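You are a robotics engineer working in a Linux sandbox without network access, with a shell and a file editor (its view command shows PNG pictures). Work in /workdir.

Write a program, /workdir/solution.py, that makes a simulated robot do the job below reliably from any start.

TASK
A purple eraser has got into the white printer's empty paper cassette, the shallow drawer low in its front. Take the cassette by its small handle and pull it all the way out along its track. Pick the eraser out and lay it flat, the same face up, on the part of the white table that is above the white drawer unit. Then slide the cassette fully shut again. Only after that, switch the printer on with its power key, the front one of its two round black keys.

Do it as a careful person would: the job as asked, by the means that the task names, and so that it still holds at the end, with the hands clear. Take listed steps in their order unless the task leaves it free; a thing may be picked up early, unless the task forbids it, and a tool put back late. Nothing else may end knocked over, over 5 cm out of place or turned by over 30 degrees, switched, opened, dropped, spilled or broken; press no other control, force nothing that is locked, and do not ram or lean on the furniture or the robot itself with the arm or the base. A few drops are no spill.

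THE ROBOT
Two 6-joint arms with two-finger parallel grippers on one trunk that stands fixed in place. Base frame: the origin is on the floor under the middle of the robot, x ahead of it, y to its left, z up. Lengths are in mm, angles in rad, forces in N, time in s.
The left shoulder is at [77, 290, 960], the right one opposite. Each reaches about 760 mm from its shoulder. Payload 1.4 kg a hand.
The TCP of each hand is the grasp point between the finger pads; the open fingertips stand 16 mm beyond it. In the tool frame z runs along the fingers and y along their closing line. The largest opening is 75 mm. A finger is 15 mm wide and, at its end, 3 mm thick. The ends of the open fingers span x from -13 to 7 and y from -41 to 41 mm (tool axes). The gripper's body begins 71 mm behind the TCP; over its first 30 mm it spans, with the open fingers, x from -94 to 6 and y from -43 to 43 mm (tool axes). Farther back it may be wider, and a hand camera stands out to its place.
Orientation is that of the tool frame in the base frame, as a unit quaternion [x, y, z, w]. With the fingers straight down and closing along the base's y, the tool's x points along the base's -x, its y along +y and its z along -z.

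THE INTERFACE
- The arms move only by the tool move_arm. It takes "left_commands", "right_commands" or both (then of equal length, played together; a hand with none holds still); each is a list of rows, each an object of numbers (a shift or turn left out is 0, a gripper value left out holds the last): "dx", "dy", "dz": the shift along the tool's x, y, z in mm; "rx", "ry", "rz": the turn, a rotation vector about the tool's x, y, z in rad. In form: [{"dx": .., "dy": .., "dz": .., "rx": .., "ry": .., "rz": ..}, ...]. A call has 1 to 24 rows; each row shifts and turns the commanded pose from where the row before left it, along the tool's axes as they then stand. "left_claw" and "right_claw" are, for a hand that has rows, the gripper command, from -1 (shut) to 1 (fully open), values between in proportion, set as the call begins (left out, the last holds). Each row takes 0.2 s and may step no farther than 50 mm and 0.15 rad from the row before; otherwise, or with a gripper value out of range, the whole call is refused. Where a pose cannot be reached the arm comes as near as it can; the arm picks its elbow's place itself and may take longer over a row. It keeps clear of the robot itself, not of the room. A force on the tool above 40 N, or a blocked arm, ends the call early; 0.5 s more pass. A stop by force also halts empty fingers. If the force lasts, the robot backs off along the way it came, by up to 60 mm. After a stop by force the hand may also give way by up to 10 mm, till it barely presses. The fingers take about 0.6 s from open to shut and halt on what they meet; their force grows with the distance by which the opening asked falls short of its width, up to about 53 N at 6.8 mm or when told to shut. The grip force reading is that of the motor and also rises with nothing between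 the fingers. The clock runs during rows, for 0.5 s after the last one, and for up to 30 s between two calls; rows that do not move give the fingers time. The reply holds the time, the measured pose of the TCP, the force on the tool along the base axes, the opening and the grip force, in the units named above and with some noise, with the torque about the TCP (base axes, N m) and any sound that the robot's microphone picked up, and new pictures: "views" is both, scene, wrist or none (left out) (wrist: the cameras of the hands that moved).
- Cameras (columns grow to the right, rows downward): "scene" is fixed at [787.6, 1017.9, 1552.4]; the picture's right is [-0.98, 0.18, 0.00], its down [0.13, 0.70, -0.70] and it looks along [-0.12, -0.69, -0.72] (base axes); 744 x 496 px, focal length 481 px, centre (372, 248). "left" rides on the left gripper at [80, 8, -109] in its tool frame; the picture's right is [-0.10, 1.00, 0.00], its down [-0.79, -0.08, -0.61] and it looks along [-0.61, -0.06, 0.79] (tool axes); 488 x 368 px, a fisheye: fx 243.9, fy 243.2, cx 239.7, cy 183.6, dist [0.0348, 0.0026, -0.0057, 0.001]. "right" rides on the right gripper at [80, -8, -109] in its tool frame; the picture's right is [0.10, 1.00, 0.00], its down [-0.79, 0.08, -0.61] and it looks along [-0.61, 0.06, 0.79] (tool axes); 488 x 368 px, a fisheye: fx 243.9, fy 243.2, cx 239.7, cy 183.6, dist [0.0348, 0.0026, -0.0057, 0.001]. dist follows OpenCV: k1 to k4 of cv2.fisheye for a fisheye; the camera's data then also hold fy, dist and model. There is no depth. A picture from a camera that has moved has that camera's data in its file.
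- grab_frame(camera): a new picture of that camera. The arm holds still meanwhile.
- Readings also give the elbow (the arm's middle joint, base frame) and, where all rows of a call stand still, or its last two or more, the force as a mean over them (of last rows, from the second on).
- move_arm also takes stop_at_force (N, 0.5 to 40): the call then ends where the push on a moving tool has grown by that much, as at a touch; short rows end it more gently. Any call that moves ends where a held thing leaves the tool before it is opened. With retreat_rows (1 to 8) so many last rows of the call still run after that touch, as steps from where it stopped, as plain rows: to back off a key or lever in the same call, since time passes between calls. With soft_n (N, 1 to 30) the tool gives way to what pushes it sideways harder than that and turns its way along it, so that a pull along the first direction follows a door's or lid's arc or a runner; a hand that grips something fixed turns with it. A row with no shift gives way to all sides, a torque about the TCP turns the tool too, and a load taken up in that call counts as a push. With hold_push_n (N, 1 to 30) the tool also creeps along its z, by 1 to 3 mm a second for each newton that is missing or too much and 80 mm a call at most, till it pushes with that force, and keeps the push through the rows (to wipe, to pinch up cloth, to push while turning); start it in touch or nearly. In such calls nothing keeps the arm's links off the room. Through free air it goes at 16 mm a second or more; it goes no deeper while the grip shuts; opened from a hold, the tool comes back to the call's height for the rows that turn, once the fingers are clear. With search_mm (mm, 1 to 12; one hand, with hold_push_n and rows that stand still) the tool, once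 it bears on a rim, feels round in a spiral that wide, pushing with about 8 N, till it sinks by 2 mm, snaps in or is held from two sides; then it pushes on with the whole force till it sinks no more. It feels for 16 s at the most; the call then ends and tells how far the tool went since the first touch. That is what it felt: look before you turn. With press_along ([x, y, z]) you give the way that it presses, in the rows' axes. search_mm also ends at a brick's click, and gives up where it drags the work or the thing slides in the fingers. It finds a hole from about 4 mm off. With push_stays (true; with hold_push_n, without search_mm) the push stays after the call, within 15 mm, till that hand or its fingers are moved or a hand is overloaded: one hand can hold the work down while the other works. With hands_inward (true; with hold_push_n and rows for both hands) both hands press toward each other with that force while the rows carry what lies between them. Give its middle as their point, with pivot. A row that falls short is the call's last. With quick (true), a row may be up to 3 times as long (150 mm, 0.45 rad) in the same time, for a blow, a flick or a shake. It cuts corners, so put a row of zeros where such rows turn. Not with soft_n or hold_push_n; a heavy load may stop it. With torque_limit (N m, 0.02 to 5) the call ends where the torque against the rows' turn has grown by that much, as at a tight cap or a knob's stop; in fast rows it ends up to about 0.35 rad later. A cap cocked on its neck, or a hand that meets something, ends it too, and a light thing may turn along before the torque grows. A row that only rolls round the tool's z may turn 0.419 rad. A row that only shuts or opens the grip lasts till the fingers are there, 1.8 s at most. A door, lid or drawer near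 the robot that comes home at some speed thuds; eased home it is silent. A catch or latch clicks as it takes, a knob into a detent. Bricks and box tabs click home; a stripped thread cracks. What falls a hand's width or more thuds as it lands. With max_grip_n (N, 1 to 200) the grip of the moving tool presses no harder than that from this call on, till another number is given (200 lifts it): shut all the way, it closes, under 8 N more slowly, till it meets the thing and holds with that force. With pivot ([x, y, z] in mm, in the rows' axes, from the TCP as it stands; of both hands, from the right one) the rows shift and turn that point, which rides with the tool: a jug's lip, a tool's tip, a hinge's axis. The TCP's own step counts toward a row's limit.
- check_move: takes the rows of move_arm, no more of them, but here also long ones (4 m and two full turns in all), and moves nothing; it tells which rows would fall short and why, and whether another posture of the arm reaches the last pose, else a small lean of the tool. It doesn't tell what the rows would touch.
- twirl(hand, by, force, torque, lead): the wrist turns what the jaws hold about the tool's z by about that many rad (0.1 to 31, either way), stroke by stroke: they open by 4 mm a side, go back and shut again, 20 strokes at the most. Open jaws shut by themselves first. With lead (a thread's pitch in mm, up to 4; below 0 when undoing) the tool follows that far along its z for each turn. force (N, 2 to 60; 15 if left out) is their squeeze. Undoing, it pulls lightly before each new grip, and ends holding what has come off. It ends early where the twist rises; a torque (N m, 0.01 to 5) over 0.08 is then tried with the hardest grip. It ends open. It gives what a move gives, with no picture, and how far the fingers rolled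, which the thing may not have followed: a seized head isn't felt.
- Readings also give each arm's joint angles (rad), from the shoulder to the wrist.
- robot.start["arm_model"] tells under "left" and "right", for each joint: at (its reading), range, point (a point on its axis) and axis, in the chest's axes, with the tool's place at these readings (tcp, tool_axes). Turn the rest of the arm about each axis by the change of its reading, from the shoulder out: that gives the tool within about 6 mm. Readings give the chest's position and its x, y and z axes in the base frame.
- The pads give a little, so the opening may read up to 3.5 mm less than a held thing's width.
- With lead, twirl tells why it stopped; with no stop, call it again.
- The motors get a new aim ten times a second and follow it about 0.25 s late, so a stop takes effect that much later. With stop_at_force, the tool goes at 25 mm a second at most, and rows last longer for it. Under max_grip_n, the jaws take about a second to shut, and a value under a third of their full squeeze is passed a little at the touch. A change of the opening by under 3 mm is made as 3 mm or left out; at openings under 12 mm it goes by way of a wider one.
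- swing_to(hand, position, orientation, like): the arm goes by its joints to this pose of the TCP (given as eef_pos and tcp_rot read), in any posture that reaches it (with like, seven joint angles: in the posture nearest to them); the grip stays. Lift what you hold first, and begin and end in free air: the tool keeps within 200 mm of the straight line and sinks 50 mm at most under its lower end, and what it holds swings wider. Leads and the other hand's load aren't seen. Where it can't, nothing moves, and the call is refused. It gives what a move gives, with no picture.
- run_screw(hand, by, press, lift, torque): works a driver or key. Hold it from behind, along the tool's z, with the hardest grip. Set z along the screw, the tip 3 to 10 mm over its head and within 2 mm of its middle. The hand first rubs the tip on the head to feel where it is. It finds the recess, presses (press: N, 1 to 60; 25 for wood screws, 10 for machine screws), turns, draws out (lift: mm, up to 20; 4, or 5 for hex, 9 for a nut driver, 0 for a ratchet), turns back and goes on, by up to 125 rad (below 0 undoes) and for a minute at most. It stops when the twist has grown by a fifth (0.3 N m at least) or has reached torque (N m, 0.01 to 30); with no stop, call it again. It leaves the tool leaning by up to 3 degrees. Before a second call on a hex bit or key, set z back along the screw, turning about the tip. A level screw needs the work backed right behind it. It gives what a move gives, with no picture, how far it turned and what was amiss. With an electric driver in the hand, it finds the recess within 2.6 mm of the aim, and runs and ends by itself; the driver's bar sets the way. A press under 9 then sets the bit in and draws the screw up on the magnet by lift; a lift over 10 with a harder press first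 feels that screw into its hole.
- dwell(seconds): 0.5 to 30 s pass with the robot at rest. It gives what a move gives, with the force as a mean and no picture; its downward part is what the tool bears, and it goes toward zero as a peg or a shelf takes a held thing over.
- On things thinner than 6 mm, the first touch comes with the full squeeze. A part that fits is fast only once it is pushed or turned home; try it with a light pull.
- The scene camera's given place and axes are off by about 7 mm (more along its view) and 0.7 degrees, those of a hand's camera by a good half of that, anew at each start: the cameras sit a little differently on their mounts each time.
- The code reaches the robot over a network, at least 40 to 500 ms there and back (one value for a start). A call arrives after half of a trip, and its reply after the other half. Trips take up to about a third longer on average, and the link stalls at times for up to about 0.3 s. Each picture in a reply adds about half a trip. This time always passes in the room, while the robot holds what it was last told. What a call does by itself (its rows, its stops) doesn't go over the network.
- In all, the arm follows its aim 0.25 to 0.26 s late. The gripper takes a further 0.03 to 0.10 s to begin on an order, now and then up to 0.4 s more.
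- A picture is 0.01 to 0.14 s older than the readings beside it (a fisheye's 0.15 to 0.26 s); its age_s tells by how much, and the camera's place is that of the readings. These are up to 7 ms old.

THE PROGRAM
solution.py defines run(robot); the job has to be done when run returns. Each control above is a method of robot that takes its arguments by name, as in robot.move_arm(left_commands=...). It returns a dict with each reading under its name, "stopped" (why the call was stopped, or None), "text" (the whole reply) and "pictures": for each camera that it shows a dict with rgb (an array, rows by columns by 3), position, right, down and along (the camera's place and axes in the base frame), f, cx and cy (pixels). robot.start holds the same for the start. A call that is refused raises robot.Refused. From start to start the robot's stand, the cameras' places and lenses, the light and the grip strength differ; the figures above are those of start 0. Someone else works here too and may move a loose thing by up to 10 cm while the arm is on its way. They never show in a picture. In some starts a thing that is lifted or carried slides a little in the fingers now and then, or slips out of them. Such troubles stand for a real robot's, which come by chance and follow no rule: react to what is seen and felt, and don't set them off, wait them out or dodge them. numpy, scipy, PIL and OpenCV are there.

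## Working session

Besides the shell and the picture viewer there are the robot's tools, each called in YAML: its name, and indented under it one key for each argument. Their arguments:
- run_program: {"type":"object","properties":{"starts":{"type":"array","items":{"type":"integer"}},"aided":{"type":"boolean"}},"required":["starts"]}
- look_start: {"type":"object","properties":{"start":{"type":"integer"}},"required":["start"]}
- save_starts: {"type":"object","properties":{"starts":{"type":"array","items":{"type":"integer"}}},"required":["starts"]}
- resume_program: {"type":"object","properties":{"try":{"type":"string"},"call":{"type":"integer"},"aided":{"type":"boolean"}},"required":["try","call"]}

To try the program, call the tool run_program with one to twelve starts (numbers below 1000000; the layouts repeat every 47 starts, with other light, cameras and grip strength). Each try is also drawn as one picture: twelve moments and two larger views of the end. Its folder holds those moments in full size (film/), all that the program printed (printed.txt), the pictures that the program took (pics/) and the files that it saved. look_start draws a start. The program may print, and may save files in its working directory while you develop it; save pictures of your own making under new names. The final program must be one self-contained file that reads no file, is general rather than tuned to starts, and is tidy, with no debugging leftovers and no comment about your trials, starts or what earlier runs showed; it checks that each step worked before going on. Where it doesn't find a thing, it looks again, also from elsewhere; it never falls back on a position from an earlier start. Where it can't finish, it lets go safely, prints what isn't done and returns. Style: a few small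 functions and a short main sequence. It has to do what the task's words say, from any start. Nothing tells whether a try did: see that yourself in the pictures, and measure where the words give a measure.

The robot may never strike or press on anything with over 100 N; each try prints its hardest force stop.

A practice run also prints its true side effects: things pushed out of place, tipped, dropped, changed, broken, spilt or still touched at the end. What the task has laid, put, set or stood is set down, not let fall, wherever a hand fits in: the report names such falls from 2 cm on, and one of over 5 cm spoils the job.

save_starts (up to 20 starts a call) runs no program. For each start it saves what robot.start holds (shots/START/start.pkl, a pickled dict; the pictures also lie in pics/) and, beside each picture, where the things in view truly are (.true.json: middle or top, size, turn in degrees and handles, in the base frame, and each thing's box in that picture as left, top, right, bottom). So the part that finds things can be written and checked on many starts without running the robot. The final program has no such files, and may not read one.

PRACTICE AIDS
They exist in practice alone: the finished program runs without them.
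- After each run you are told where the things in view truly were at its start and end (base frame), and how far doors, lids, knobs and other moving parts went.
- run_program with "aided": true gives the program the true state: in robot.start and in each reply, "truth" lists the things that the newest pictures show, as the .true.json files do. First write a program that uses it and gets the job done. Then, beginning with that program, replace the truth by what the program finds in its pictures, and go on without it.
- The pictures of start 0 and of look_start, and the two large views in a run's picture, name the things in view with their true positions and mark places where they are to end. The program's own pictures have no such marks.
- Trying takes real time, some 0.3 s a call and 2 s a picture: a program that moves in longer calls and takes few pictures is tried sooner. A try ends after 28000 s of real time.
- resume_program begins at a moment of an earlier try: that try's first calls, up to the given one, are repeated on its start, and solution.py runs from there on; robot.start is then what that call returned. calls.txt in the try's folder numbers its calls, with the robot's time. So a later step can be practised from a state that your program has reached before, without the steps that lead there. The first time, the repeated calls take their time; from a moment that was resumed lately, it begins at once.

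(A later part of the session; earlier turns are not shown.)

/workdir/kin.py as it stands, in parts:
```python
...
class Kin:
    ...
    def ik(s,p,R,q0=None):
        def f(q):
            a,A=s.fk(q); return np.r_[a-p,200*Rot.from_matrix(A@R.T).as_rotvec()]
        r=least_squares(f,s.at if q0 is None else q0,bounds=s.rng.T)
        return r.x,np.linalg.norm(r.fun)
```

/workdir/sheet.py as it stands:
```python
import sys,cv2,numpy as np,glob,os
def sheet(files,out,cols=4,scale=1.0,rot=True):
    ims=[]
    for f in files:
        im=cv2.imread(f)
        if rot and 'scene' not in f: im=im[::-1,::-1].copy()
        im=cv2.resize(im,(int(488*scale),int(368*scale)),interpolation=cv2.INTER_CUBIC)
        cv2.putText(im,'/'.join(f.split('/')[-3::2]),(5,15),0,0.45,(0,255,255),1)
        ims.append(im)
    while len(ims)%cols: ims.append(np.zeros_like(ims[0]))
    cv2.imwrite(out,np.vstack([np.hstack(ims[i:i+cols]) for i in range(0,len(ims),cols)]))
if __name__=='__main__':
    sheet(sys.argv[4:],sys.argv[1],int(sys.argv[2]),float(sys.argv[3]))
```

View /workdir/pics/a.png

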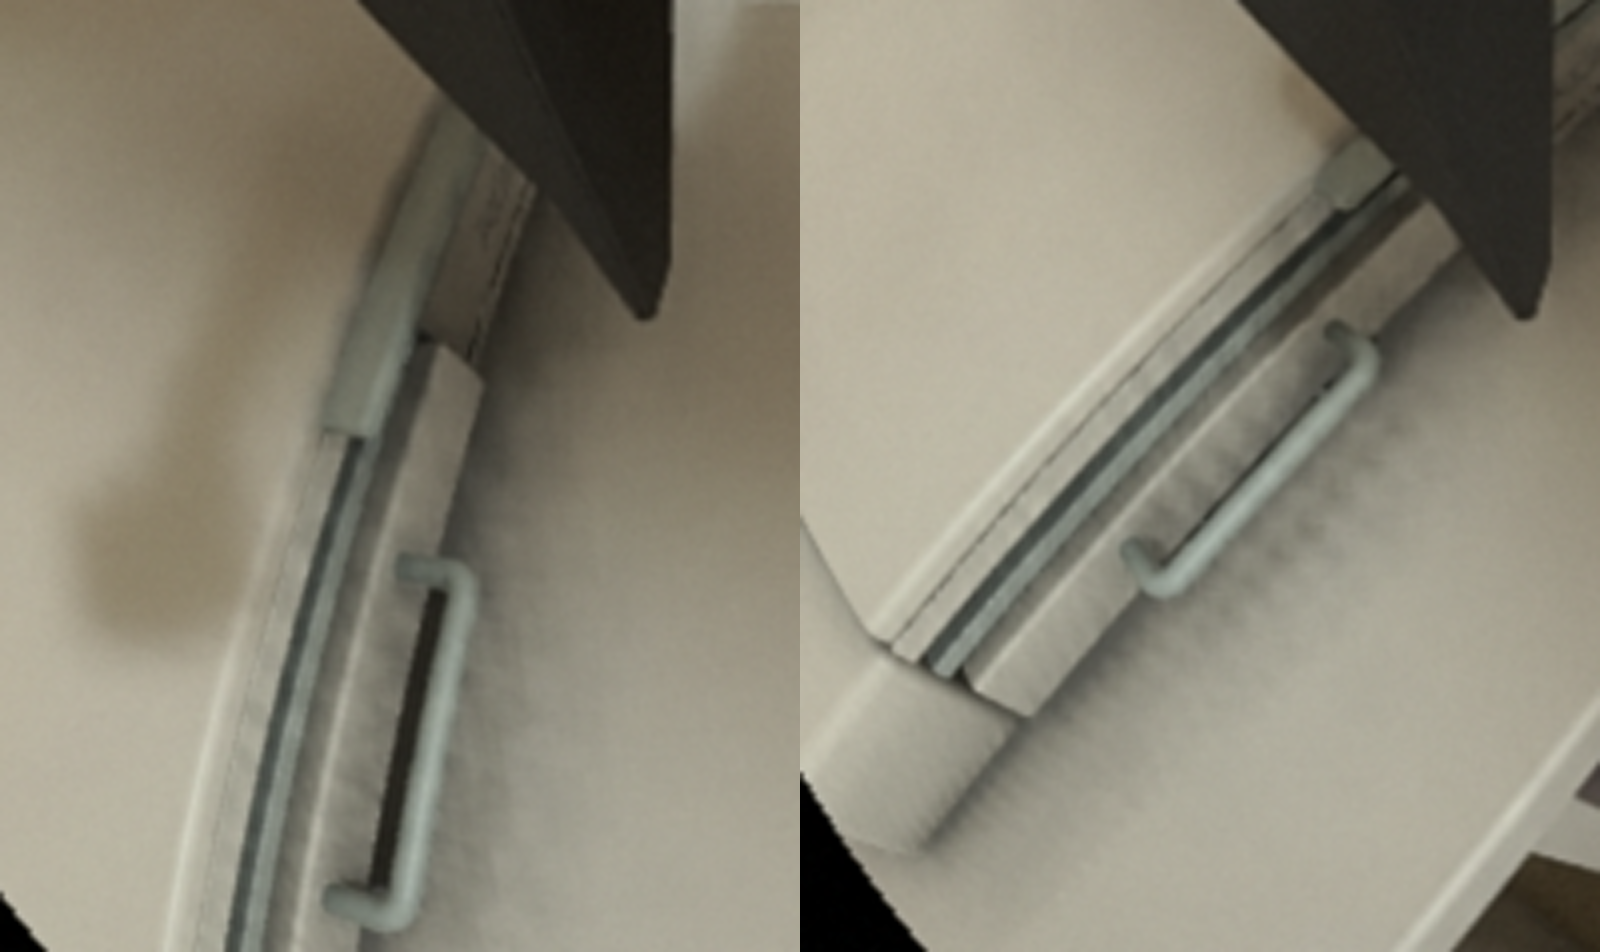

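View /workdir/pics/b.png

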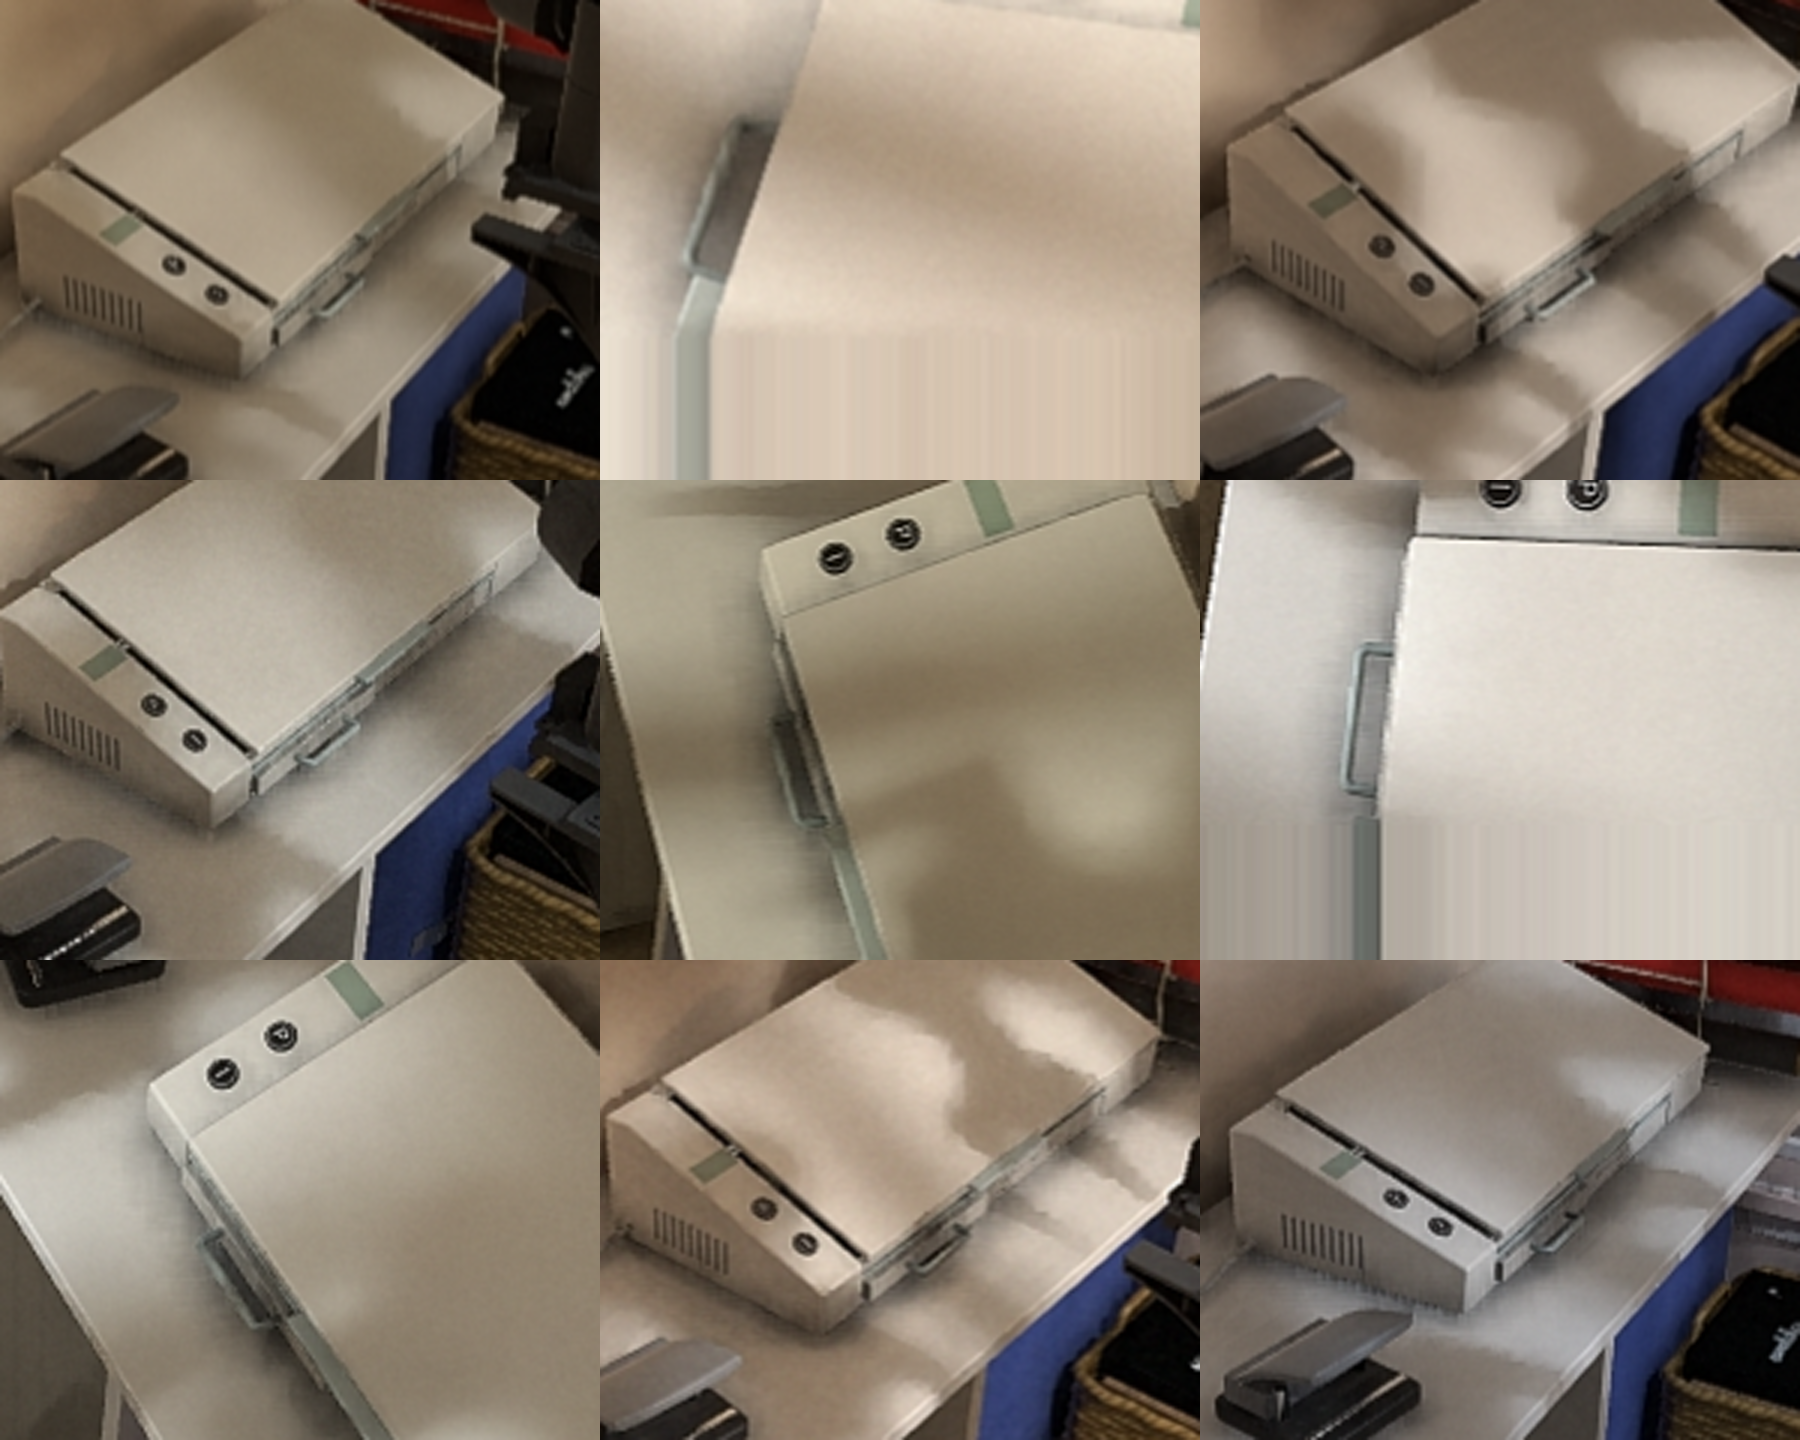

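```bash
cd /workdir; python3 - <<'E'
from kin import *
np.set_printoptions(precision=2,suppress=True,linewidth=150)
st=pickle.load(open('/workdir/shots/1/start.pkl','rb'))
K={s:Kin(st,s) for s in ['left','right']}
for side,p in [('right',[661,-83,782]),('right',[661,-133,782]),('right',[436,-133,782])]:
    print(side,p)
    for pitch in [30,35,40,45,50,55,60]:
        q,e=K[side].ik(np.array(p,float),ori(pitch,0,90))
        q2,e2=K[side].ik(np.array(p,float),ori(pitch,0,-90))
        print('   ',pitch,q,round(e,1),'| ',q2,round(e2,1))
E
cat > solution.py <<'E'
import numpy as np, pickle
from scipy.spatial.transform import Rotation as Rot
np.set_printoptions(precision=1,suppress=True,linewidth=150)
DOWN = np.diag([-1.,1,-1])
def ori(pitch=0, yaw=0, roll=0):
    return Rot.from_euler('z',yaw,degrees=True).as_matrix() @ Rot.from_euler('y',-pitch,degrees=True).as_matrix() @ DOWN @ Rot.from_euler('z',roll,degrees=True).as_matrix()
log=[]
class Arm:
    def __init__(s, robot, side):
        s.r=robot; s.side=side; s.last=robot.start
        s.p,s.R=s.read()
    def read(s):
        return np.array(s.last[s.side+'_eef_pos']), Rot.from_quat(s.last[s.side+'_tcp_rot']).as_matrix()
    def go(s,p,R,step=30,claw=None,still=0,**kw):
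        p=np.array(p,float)
        rv=Rot.from_matrix(s.R.T@R).as_rotvec()
        n=int(max(1,np.ceil(np.linalg.norm(p-s.p)/step),np.ceil(np.linalg.norm(rv)/0.12)))
        rows=[];Rc=s.R
        for i in range(n):
            d=Rc.T@(p-s.p)/n
            rows.append(dict(zip(['dx','dy','dz','rx','ry','rz'],map(float,[*d,*(rv/n)]))))
            Rc=Rc@Rot.from_rotvec(rv/n).as_matrix()
        rows+=[{'dx':0.}]*still
        if claw is not None: kw[s.side+'_claw']=claw/37.5-1
        for i in range(0,len(rows),24):
            s.last=s.r.move_arm(**{s.side+'_commands':rows[i:i+24]},**kw)
        s.p,s.R=p,R
        q,Q=s.read()
        print(s.side,'cmd',p,'err',(q-p).round(1),np.degrees(Rot.from_matrix(Q@R.T).as_rotvec()).round(1),s.last['stopped'],s.last[s.side+'_contact_force'],s.last[s.side+'_joint angles'],s.last[s.side+'_gripper_width'],s.last[s.side+'_grip_force'])
        return s.last
    def shot(s):
        r=s.r.grab_frame(camera=s.side); log.append((s.side,s.last,r)); return r
def run(robot):
    T={t['name']:t for t in robot.start['truth']}
    H=np.array(T['printer paper cassette']['handles'][0])
    R=Arm(robot,'right');L=Arm(robot,'left')
    L.go([330,300,980],ori())
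    for i in range(3): L.go([330,300,980],ori())
    print(robot.check_move(left_commands=[{'dz':10}]))
    print(robot.check_move(left_commands=[{'dx':-500}]))
    for d,o in [([-200,60,200],(20,15,0)),([-120,60,150],(30,15,0)),([-100,0,100],(45,0,0)),([-100,0,100],(45,0,-90)),([-50,0,50],(45,0,-90)),([-100,0,100],(45,0,-90)),([-100,0,100],(45,0,0)),([-100,0,100],(45,0,90)),([-50,0,50],(45,0,90))]:
        R.go(H+d,ori(*o),still=2); R.shot()
    G=ori(45,0,90)
    R.go(H-G[:,2]*35,G,claw=24,still=3); R.shot()
    print(R.last['text'])
    pickle.dump(log,open('log.pkl','wb'))
E
```

```text
right [661, -83, 782]
    30 [0.32 1.2  0.86 0.57 1.73 1.85] 0.0 |  [ 0.47  1.51  0.24  0.89  1.79 -1.17] 6.9
    35 [0.33 1.13 1.06 0.37 1.76 1.84] 0.0 |  [ 0.48  1.38  0.55  0.66  1.84 -1.17] 0.0
    40 [0.34 1.08 1.2  0.18 1.78 1.83] 0.0 |  [ 0.49  1.27  0.82  0.41  1.88 -1.19] 0.0
    45 [0.34 1.06 1.32 0.01 1.81 1.82] 0.0 |  [ 0.5   1.21  0.99  0.21  1.91 -1.21] 0.0
    50 [ 0.35  1.05  1.42 -0.16  1.84  1.8 ] 0.0 |  [ 0.5   1.19  1.12  0.03  1.95 -1.23] 0.0
    55 [ 0.36  1.05  1.49 -0.33  1.86  1.78] 0.0 |  [ 0.51  1.18  1.21 -0.14  1.98 -1.26] 0.0
    60 [ 0.36  1.07  1.55 -0.5   1.88  1.76] 0.0 |  [ 0.52  1.18  1.28 -0.31  2.01 -1.29] 0.0
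right [661, -133, 782]
    30 [0.23 1.12 1.03 0.48 1.69 1.77] 0.0 |  [ 0.39  1.31  0.66  0.69  1.76 -1.23] 0.0
    35 [0.24 1.06 1.19 0.29 1.71 1.77] 0.0 |  [ 0.4   1.2   0.91  0.46  1.79 -1.24] 0.0
    40 [0.24 1.03 1.32 0.11 1.73 1.76] 0.0 |  [ 0.4   1.15  1.07  0.26  1.83 -1.25] 0.0
    45 [ 0.25  1.01  1.43 -0.07  1.75  1.75] 0.0 |  [ 0.41  1.11  1.21  0.08  1.86 -1.27] 0.0
    50 [ 0.25  1.    1.52 -0.24  1.76  1.74] 0.0 |  [ 0.42  1.1   1.31 -0.09  1.89 -1.29] 0.0
    55 [ 0.26  1.01  1.59 -0.41  1.78  1.72] 0.0 |  [ 0.43  1.1   1.39 -0.26  1.92 -1.32] 0.0
    60 [ 0.26  1.03  1.65 -0.57  1.8   1.7 ] 0.0 |  [ 0.43  1.11  1.45 -0.43  1.94 -1.34] 0.0
right [436, -133, 782]
    30 [ 0.4   0.46  2.31 -0.11  1.77  1.92] 0.0 |  [ 0.62  0.57  2.09  0.04  1.87 -1.01] 0.0
    35 [ 0.41  0.46  2.38 -0.27  1.8   1.92] 0.0 |  [ 0.64  0.56  2.16 -0.1   1.92 -1.02] 0.0
    40 [ 0.43  0.47  2.45 -0.44  1.84  1.91] 0.0 |  [ 0.67  0.57  2.23 -0.24  1.98 -1.03] 0.0
    45 [ 0.44  0.51  2.52 -0.62  1.88  1.9 ] 0.0 |  [ 0.68  0.59  2.29 -0.4   2.03 -1.05] 0.0
    50 [ 0.46  0.56  2.57 -0.8   1.92  1.88] 0.0 |  [ 0.7   0.62  2.34 -0.56  2.09 -1.07] 0.0
    55 [ 0.47  0.63  2.61 -1.    1.95  1.86] 0.0 |  [ 0.72  0.67  2.38 -0.73  2.14 -1.1 ] 0.0
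    60 [ 0.49  0.72  2.64 -1.21  1.99  1.83] 0.0 |  [ 0.74  0.73  2.41 -0.91  2.19 -1.14] 0.0
```

run_program:
  starts: [0,2]
  aided: true

```text
start 0: the program ran to its end; ended at 35 s after 26 calls; force stops 0; side effects: none; picture: runs/005_start0/film.png
truly, at the start (base frame, mm): printer paper cassette middle [750.0, -83.0, 770.0], slid to 0.0 (shut 0.0, open 125.0); white table top [750.0, 430.0, 757.0], turned -90.0 degrees; printer power key middle [724.0, 25.0, 817.0], slid to -0.0 (shut 0.0, open 2.0); hole punch lever middle [710.0, 212.0, 815.0], turned to -0.0 degrees (shut 0.0, open 16.0)
truly, at the end (base frame, mm): printer paper cassette middle [750.0, -83.0, 770.0], slid to 0.0 (shut 0.0, open 125.0); white table top [750.0, 430.0, 757.0], turned -90.0 degrees; printer power key middle [724.0, 25.0, 817.0], slid to -0.0 (shut 0.0, open 2.0); printer print key middle [764.0, 25.0, 831.0], slid to -0.0 (shut 0.0, open 2.0); printer lid middle [784.0, -220.0, 842.0], turned to -0.0 degrees (shut 0.0, open 85.0); transfer printer middle [795.0, -194.0, 813.0], turned -90.0 degrees; hole punch lever middle [710.0, 212.0, 815.0], turned to -0.0 degrees (shut 0.0, open 16.0); hole punch middle [720.0, 210.0, 776.0], turned -100.0 degrees; hamper lid middle [806.0, -338.0, 682.0], turned -90.0 degrees; transfer printer cord middle [919.0, 166.0, 790.0]; roll end cap middle [582.0, -502.0, 908.0], turned -90.0 degrees; matt red vinyl roll middle [758.0, -505.0, 851.0], turned -90.0 degrees; transfer printer plug middle [958.0, 210.0, 920.0], turned -90.0 degrees; glitter gold vinyl roll middle [746.0, -502.0, 908.0], turned -90.0 degrees; gloss black vinyl roll middle [770.0, -511.0, 786.0], turned -90.0 degrees
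truly, parts that move: printer paper cassette slides from 0 (shut) to 125 (open) mm: 0 at the start, 0 to 0 on the way, 0 at the end; printer power key slides from 0 (shut) to 2 (open) mm: -0 at the start, -0 to -0 on the way, -0 at the end; hole punch lever turns from 0 (shut) to 16 (open) degrees: -0 at the start, -0 to -0 on the way, -0 at the end; printer print key slides from 0 (shut) to 2 (open) mm: -0 at the start, -0 to -0 on the way, -0 at the end; printer lid turns from 0 (shut) to 85 (open) degrees: -0 at the start, -0 to -0 on the way, -0 at the end
re': [710.0, 212.0, 815.0], 'handles': [[684.0, 216.0, 829.0]], 'moves': 'turns', 'axis': [-0.17, -0.98, 0.0], 'pivot': [748.0, 205.0, 791.0], 'now': -0.0, 'shut_open': [0.0, 16.0]}], 'pictures': {}}
right cmd [466. -23. 976.] err [-0.7  0.1  3.8] [ 0.7 -0.2 -0.3] None [-5.9, -5.4, -2.6] [0.607, 0.801, 0.0, 0.698, 1.302, 1.681, 0.335] 75.1 0.0
right cmd [546. -23. 926.] err [-2.5  0.8  2.9] [0.3 0.3 0.1] None [-6.5, -3.4, -2.5] [0.541, 0.918, 0.0, 0.737, 0.984, 1.702, 0.246] 75.1 0.0
right cmd [566. -83. 876.] err [-0.8  1.5 -7.3] [-0.3  1.1  0.5] None [5.4, 2.4, -0.3] [0.478, 0.7, 0.0, 1.463, 0.272, 1.894, 0.347] 75.1 0.1
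right cmd [566. -83. 876.] err [1.6 0.9 1.1] [ 0.8  0.1 -0.1] None [2.3, 1.4, 0.8] [0.588, 0.716, 0.0, 1.532, 0.195, 1.965, -1.121] 75.1 0.0
right cmd [616. -83. 826.] err [-1.8 -0.7  4.2] [-0.  -0.2 -0.2] None [-5.6, -3.0, 1.2] [0.539, 0.942, 0.0, 1.326, 0.159, 1.946, -1.169] 75.1 0.1
right cmd [566. -83. 876.] err [ 2.6  1.5 -4.5] [ 0.4 -0.   0.5] None [3.8, 2.5, -0.7] [0.588, 0.728, 0.0, 1.539, 0.176, 1.963, -1.134] 75.1 0.0
right cmd [566. -83. 876.] err [-1.4  0.1 -8.2] [-0.7  0.8  0.5] None [1.4, 1.1, -1.7] [0.478, 0.695, 0.0, 1.477, 0.258, 1.901, 0.342] 75.1 0.0
right cmd [566. -83. 876.] err [-1.3  0.6 -8.5] [-0.5  1.   0.3] None [3.7, 0.8, -0.8] [0.421, 0.585, 0.0, 1.799, 0.037, 1.861, 1.871] 75.1 0.1
right cmd [616. -83. 826.] err [-3.2 -0.9  2.2] [-0.3  0.1 -0.2] None [-5.2, -1.7, 2.4] [0.379, 0.805, 0.0, 1.607, -0.016, 1.84, 1.845] 75.1 0.0
right cmd [641.3 -83.  800.7] err [0.2 1.2 6.1] [ 0.3 -0.7 -0.2] None [-6.1, -1.7, 0.5] [0.36, 0.939, 0.0, 1.461, -0.021, 1.824, 1.836] 24.1 0.2
t: 34.2
left_eef_pos: [329.5, 301.1, 978.0]
left_tcp_rot: [-0.002, 1.0, 0.007, -0.003]
left_contact_force: [-0.1, -0.5, 0.0]
left_mean force: [0.01, -0.44, -0.58]
left_ft_torque: [0.05, 0.0, 0.05]
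left_gripper_width: 75.1
left_grip_force: 0.1
left_joint angles: [0.003, 0.161, 0.0, 1.662, 1.325, 1.585, 0.007]
left_elbow: [122.1, 300.1, 1221.1]
right_eef_pos: [641.5, -81.8, 806.8]
right_tcp_rot: [0.654, 0.65, 0.276, 0.273]
right_contact_force: [-6.1, -1.7, 0.5]
right_mean force: [-7.13, -2.23, 1.57]
right_ft_torque: [-0.03, -0.05, -0.03]
right_gripper_width: 24.1
right_grip_force: 0.2
right_joint angles: [0.36, 0.939, 0.0, 1.461, -0.021, 1.824, 1.836]
right_elbow: [278.0, -217.9, 1116.1]
right joints allow a turn about the tool's z of: [0.175, -4.014]
chest position: [0.2, -0.1, 960.0]
chest axes: [[1.0, 0.0, 0.0], [0.0, 1.0, 0.0], [0.0, 0.0, 1.0]]

start 2: the program ran to its end; ended at 33 s after 26 calls; force stops 0; side effects: none; picture: runs/005_start2/film.png
truly, at the start (base frame, mm): printer paper cassette middle [650.0, -133.0, 770.0], slid to 0.0 (shut 0.0, open 125.0); white table top [650.0, 380.0, 757.0], turned -90.0 degrees; printer power key middle [624.0, -25.0, 817.0], slid to -0.0 (shut 0.0, open 2.0); hole punch lever middle [610.0, 162.0, 815.0], turned to -0.0 degrees (shut 0.0, open 16.0); printer lid middle [684.0, -270.0, 842.0], turned to -0.0 degrees (shut 0.0, open 85.0); hole punch middle [620.0, 160.0, 776.0], turned -100.0 degrees; roll end cap middle [482.0, -552.0, 908.0], turned -90.0 degrees; printer print key middle [664.0, -25.0, 831.0], slid to -0.0 (shut 0.0, open 2.0); transfer printer middle [695.0, -244.0, 813.0], turned -90.0 degrees; roll end cap middle [484.0, -604.0, 909.0], turned -90.0 degrees
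truly, at the end (base frame, mm): printer paper cassette middle [650.0, -133.0, 770.0], slid to 0.0 (shut 0.0, open 125.0); white table top [650.0, 380.0, 757.0], turned -90.0 degrees; printer power key middle [624.0, -25.0, 817.0], slid to -0.0 (shut 0.0, open 2.0); printer print key middle [664.0, -25.0, 831.0], slid to -0.0 (shut 0.0, open 2.0); printer lid middle [684.0, -270.0, 842.0], turned to -0.0 degrees (shut 0.0, open 85.0); transfer printer middle [695.0, -244.0, 813.0], turned -90.0 degrees; hole punch lever middle [610.0, 162.0, 815.0], turned to -0.0 degrees (shut 0.0, open 16.0); hole punch middle [620.0, 160.0, 776.0], turned -100.0 degrees; transfer printer cord middle [819.0, 116.0, 790.0]; stapler arm middle [700.0, 348.0, 798.0], turned to -0.0 degrees (shut 0.0, open 9.0); stapler middle [700.0, 350.0, 773.0], turned -82.0 degrees; roll end cap middle [482.0, -552.0, 908.0], turned -90.0 degrees; matt red vinyl roll middle [658.0, -555.0, 851.0], turned -90.0 degrees; transfer printer plug middle [858.0, 160.0, 920.0], turned -90.0 degrees; gloss black vinyl roll middle [670.0, -561.0, 786.0], turned -90.0 degrees; glitter gold vinyl roll middle [646.0, -552.0, 908.0], turned -90.0 degrees
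truly, parts that move: printer paper cassette slides from 0 (shut) to 125 (open) mm: 0 at the start, 0 to 0 on the way, 0 at the end; printer power key slides from 0 (shut) to 2 (open) mm: -0 at the start, -0 to -0 on the way, -0 at the end; hole punch lever turns from 0 (shut) to 16 (open) degrees: -0 at the start, -0 to -0 on the way, -0 at the end; printer lid turns from 0 (shut) to 85 (open) degrees: -0 at the start, -0 to -0 on the way, -0 at the end; printer print key slides from 0 (shut) to 2 (open) mm: -0 at the start, -0 to -0 on the way, -0 at the end; stapler arm turns from 0 (shut) to 9 (open) degrees: -0 at the start, -0 to -0 on the way, -0 at the end
': [757.0, 789.0]}, {'name': 'roll end cap', 'centre': [484.0, -604.0, 909.0], 'size': [46.0, 46.0, 36.0], 'yaw': -90.0, 'tilt': 90, 'foot_top_z': [886.0, 932.0]}], 'pictures': {}}
right cmd [366. -73. 976.] err [-1.8 -2.3  1.2] [ 0.3  0.3 -0.1] None [-1.4, -1.9, -1.1] [0.649, 0.262, 0.0, 1.536, 1.021, 1.696, 0.37] 75.0 0.1
right cmd [446. -73. 926.] err [-1.9  1.9  5.8] [ 0.4 -0.2  0.3] None [-1.6, 0.1, 1.4] [0.565, 0.38, 0.0, 1.604, 0.646, 1.716, 0.262] 75.0 0.1
right cmd [ 466. -133.  876.] err [-0.7  2.7 -4.7] [-0.4  0.6  0.7] None [4.0, 2.5, -0.5] [0.487, 0.311, 0.0, 2.063, 0.054, 1.901, 0.349] 75.0 0.1
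right cmd [ 466. -133.  876.] err [ 1.6 -0.1  2. ] [ 0.5 -0.3 -0.3] None [0.8, 0.3, 0.6] [0.628, 0.356, 0.0, 2.115, -0.016, 1.998, -1.089] 75.0 0.1
right cmd [ 516. -133.  826.] err [-4.  -0.7  2. ] [-0.1 -0.3 -0.1] None [-3.0, -1.1, 0.6] [0.564, 0.595, 0.0, 1.997, -0.155, 1.963, -1.15] 75.0 0.1
right cmd [ 466. -133.  876.] err [ 3.1  0.7 -3. ] [ 0.1 -0.1  0.1] None [3.6, 0.8, -2.4] [0.628, 0.374, 0.0, 2.114, -0.028, 1.998, -1.098] 75.0 0.1
right cmd [ 466. -133.  876.] err [-1.4  1.2 -4.1] [-0.6  0.4  0.4] None [3.1, 3.0, -0.6] [0.487, 0.305, 0.0, 2.068, 0.054, 1.909, 0.351] 75.0 0.0
right cmd [ 466. -133.  876.] err [-0.3  0.  -3.1] [-0.4  0.5  0.3] None [3.2, 1.7, -0.6] [0.403, 0.225, 0.0, 2.327, -0.143, 1.85, 1.857] 75.0 0.0
right cmd [ 516. -133.  826.] err [-2.6  0.8  1.1] [-0.1  0.   0. ] None [-2.7, 0.0, 2.2] [0.353, 0.496, 0.0, 2.19, -0.297, 1.819, 1.826] 75.0 0.0
right cmd [ 541.3 -133.   800.7] err [-2.3  1.   2.5] [-0.1  0.1 -0.2] None [-3.2, -0.2, 1.9] [0.332, 0.63, 0.0, 2.084, -0.326, 1.808, 1.812] 24.3 0.1
t: 32.2
left_eef_pos: [329.8, 300.3, 979.3]
left_tcp_rot: [0.0, 1.0, 0.0, 0.001]
left_contact_force: [-1.2, 0.2, -0.2]
left_mean force: [-1.0, 0.45, -0.72]
left_ft_torque: [0.0, 0.01, 0.0]
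left_gripper_width: 75.0
left_grip_force: 0.2
left_joint angles: [0.0, 0.155, 0.0, 1.66, 1.325, 1.571, 0.0]
left_elbow: [120.9, 299.9, 1221.1]
right_eef_pos: [539.0, -132.0, 803.2]
right_tcp_rot: [0.655, 0.653, 0.269, 0.271]
right_contact_force: [-3.2, -0.2, 1.9]
right_mean force: [-4.58, -0.59, 2.68]
right_ft_torque: [0.02, 0.04, -0.03]
right_gripper_width: 24.3
right_grip_force: 0.1
right_joint angles: [0.332, 0.63, 0.0, 2.084, -0.326, 1.808, 1.812]
right_elbow: [226.0, -243.1, 1172.9]
right joints allow a turn about the tool's z of: [0.175, -4.014]
chest position: [0.1, -0.2, 959.9]
chest axes: [[1.0, 0.0, 0.0], [0.0, 1.0, 0.0], [0.0, 0.0, 1.0]]
```

```bash
cd /workdir; head -7 runs/005_start0/printed.txt | cut -c1-400; python3 sheet.py pics/a.png 5 0.8 $(ls runs/005_start0/pics/*.png runs/005_start2/pics/*.png | grep -v 000_)
```

```text
left cmd [330. 300. 980.] err [-1.4  1.  -3. ] [0.8 0.5 0.2] None [1.3, -0.2, 0.3] [0.003, 0.161, 0.0, 1.663, 1.325, 1.585, 0.007] 75.1 0.0
left cmd [330. 300. 980.] err [-1.3  0.9 -3. ] [0.8 0.5 0.2] None [-1.0, -0.7, -1.3] [0.003, 0.162, 0.0, 1.663, 1.325, 1.585, 0.007] 75.1 0.0
left cmd [330. 300. 980.] err [-1.3  0.9 -3. ] [0.8 0.5 0.2] None [-0.8, -0.7, -0.7] [0.003, 0.162, 0.0, 1.663, 1.325, 1.585, 0.007] 75.1 0.1
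left cmd [330. 300. 980.] err [-1.2  0.9 -2.9] [0.8 0.5 0.2] None [-1.3, -0.4, -1.2] [0.003, 0.162, 0.0, 1.663, 1.325, 1.585, 0.007] 75.1 0.1
{'stopped': None, 'text': 'every row is in reach', 'every row is in reach': '', 'truth': [{'name': 'printer paper cassette', 'centre': [750.0, -83.0, 770.0], 'handles': [[666.0, -83.0, 776.0]], 'moves': 'slides', 'axis': [-1.0, 0.0, 0.0], 'now': 0.0, 'shut_open': [0.0, 125.0]}, {'name': 'white table', 'top': [750.0, 430.0, 757.0], 'size': [600.0, 280.0], 'yaw': -90.0}, {'name': 'printer power key'
{'stopped': None, 'text': 'left hand would fall short: row 1 (row 1: joint 4 at its end (1 is at the shoulder); short by 382.0 mm and 0.0 rad; no clear posture reaches the last pose from here)', 'left hand would fall short': 'row 1 (row 1: joint 4 at its end (1 is at the shoulder); short by 382.0 mm and 0.0 rad; no clear posture reaches the last pose from here)', 'truth': [{'name': 'printer paper 
right cmd [466. -23. 976.] err [-0.7  0.1  3.8] [ 0.7 -0.2 -0.3] None [-5.9, -5.4, -2.6] [0.607, 0.801, 0.0, 0.698, 1.302, 1.681, 0.335] 75.1 0.0
```

View /workdir/pics/a.png

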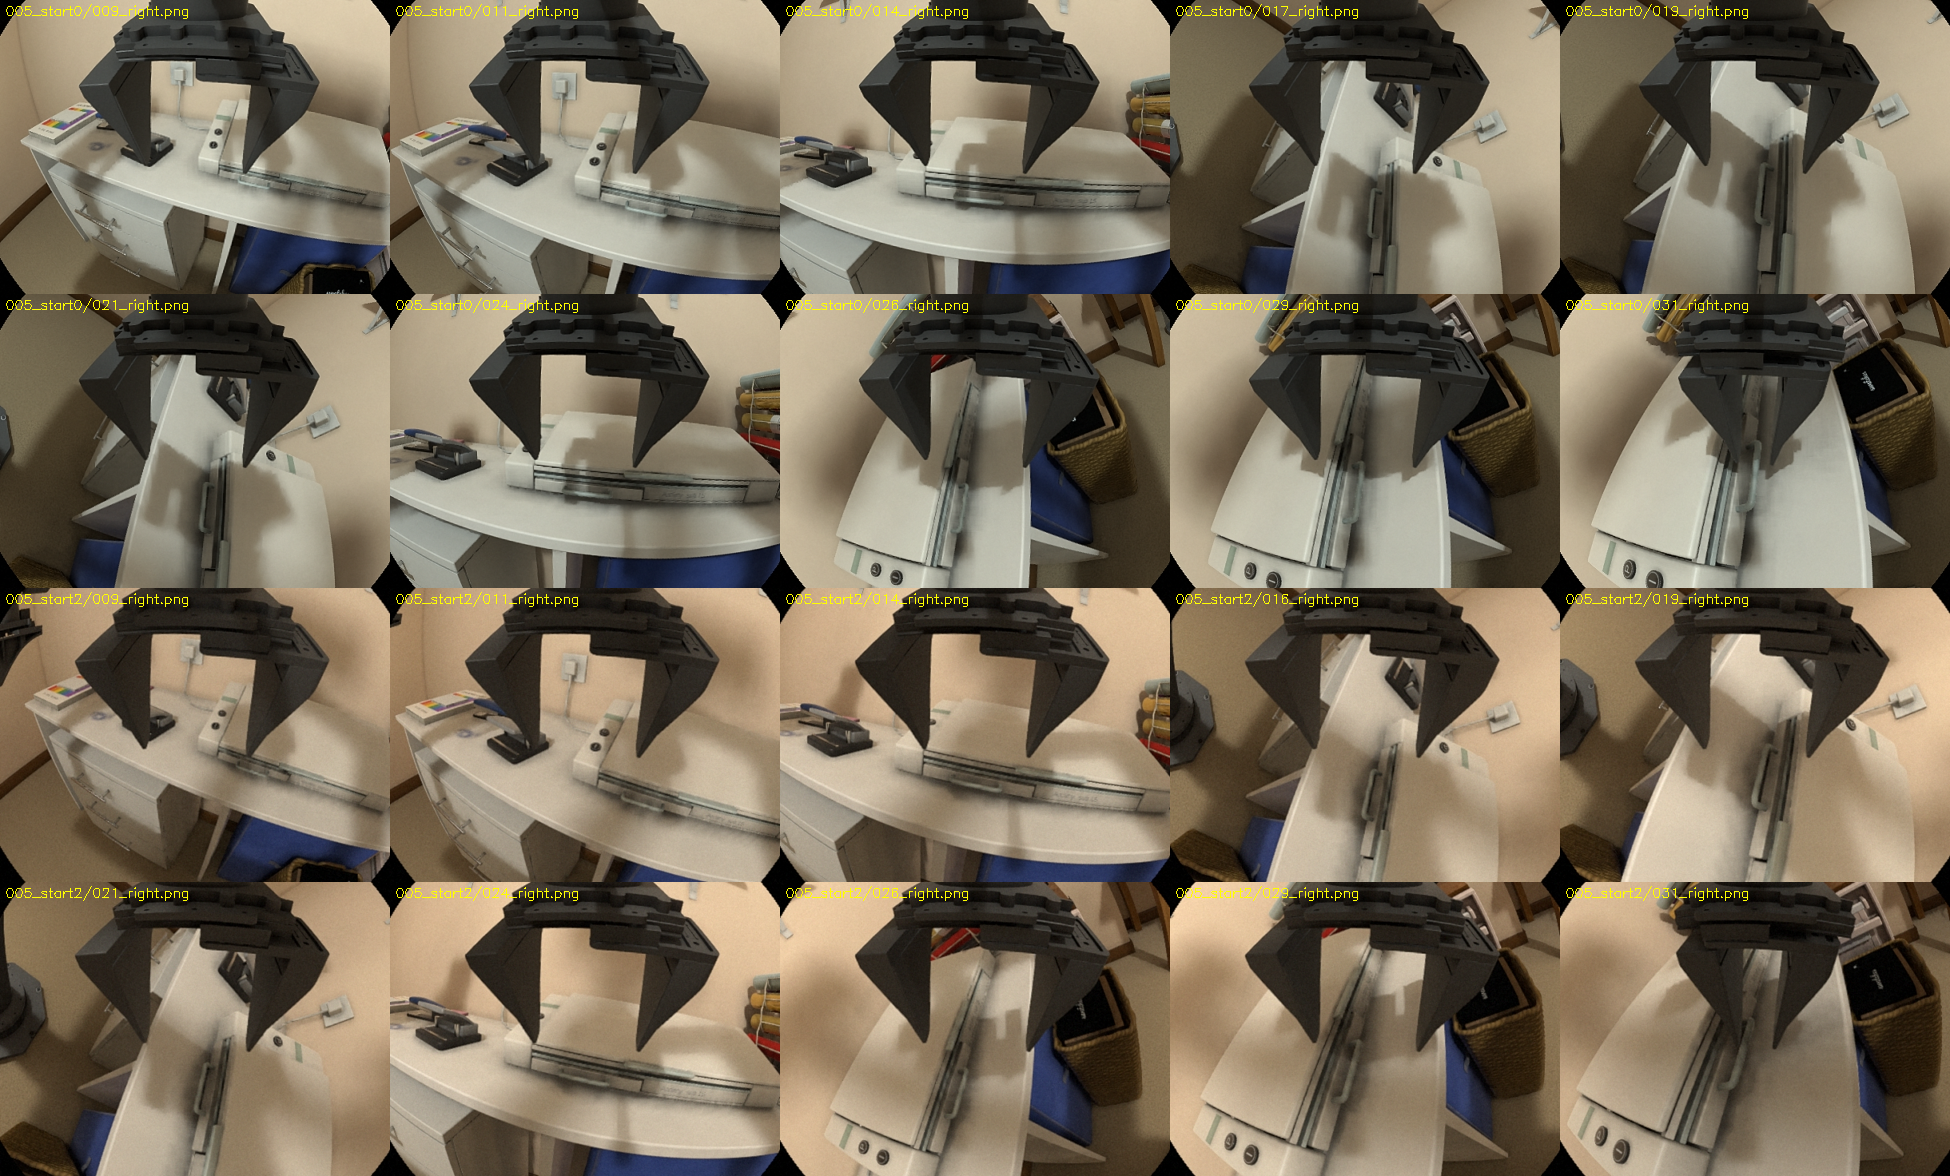

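```bash
cd /workdir; python3 - <<'E'
s=open('solution.py').read()
s=s[:s.index('def run(robot)')]
open('explib.py','w').write(s)
s+='''
def run(robot):
    T={t['name']:t for t in robot.start['truth']}
    H=np.array(T['printer paper cassette']['handles'][0])
    R=Arm(robot,'right');L=Arm(robot,'left')
    L.go([330,300,980],ori())
    G=ori(45,0,90)
    R.go(H+[-100,0,100],G); R.shot()
    R.go(H-G[:,2]*45,G,claw=22); R.shot()
    off=np.zeros(3)
    for d in (25,):
        R.go(H-G[:,2]*d+off,G,step=10); off+=H-G[:,2]*d-R.read()[0]
    R.shot()
    R.go(H-G[:,2]*8+off,G,step=6,stop_at_force=12); R.shot()
    R.go(R.p,G,claw=0,still=3); R.shot()
    for i in range(5):
        R.go(R.p+[-27,0,0],G,step=9,soft_n=5); 
        print([t['now'] for t in R.shot()['truth'] if 'cassette' in t['name']])
    R.go(R.p,G,claw=24,still=3); R.shot()
    R.go(R.p-G[:,2]*50,G); R.shot()
    R.go(H+[-100,0,100],G,claw=75); R.shot()
    R.go(H+[-80,0,100],ori(30,0,60)); R.shot()
    R.go(H+[-100,0,100],ori(25,0,0)); R.shot()
    r=R.go(H+[-70,0,50],ori(30,0,0),views='both'); r=R.shot()
    print([t for t in r['truth'] if 'eraser' in t['name']], 'H',H)
    pickle.dump(log,open('log.pkl','wb'))
'''
open('solution.py','w').write(s)
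E
```

```text
(no output)
```

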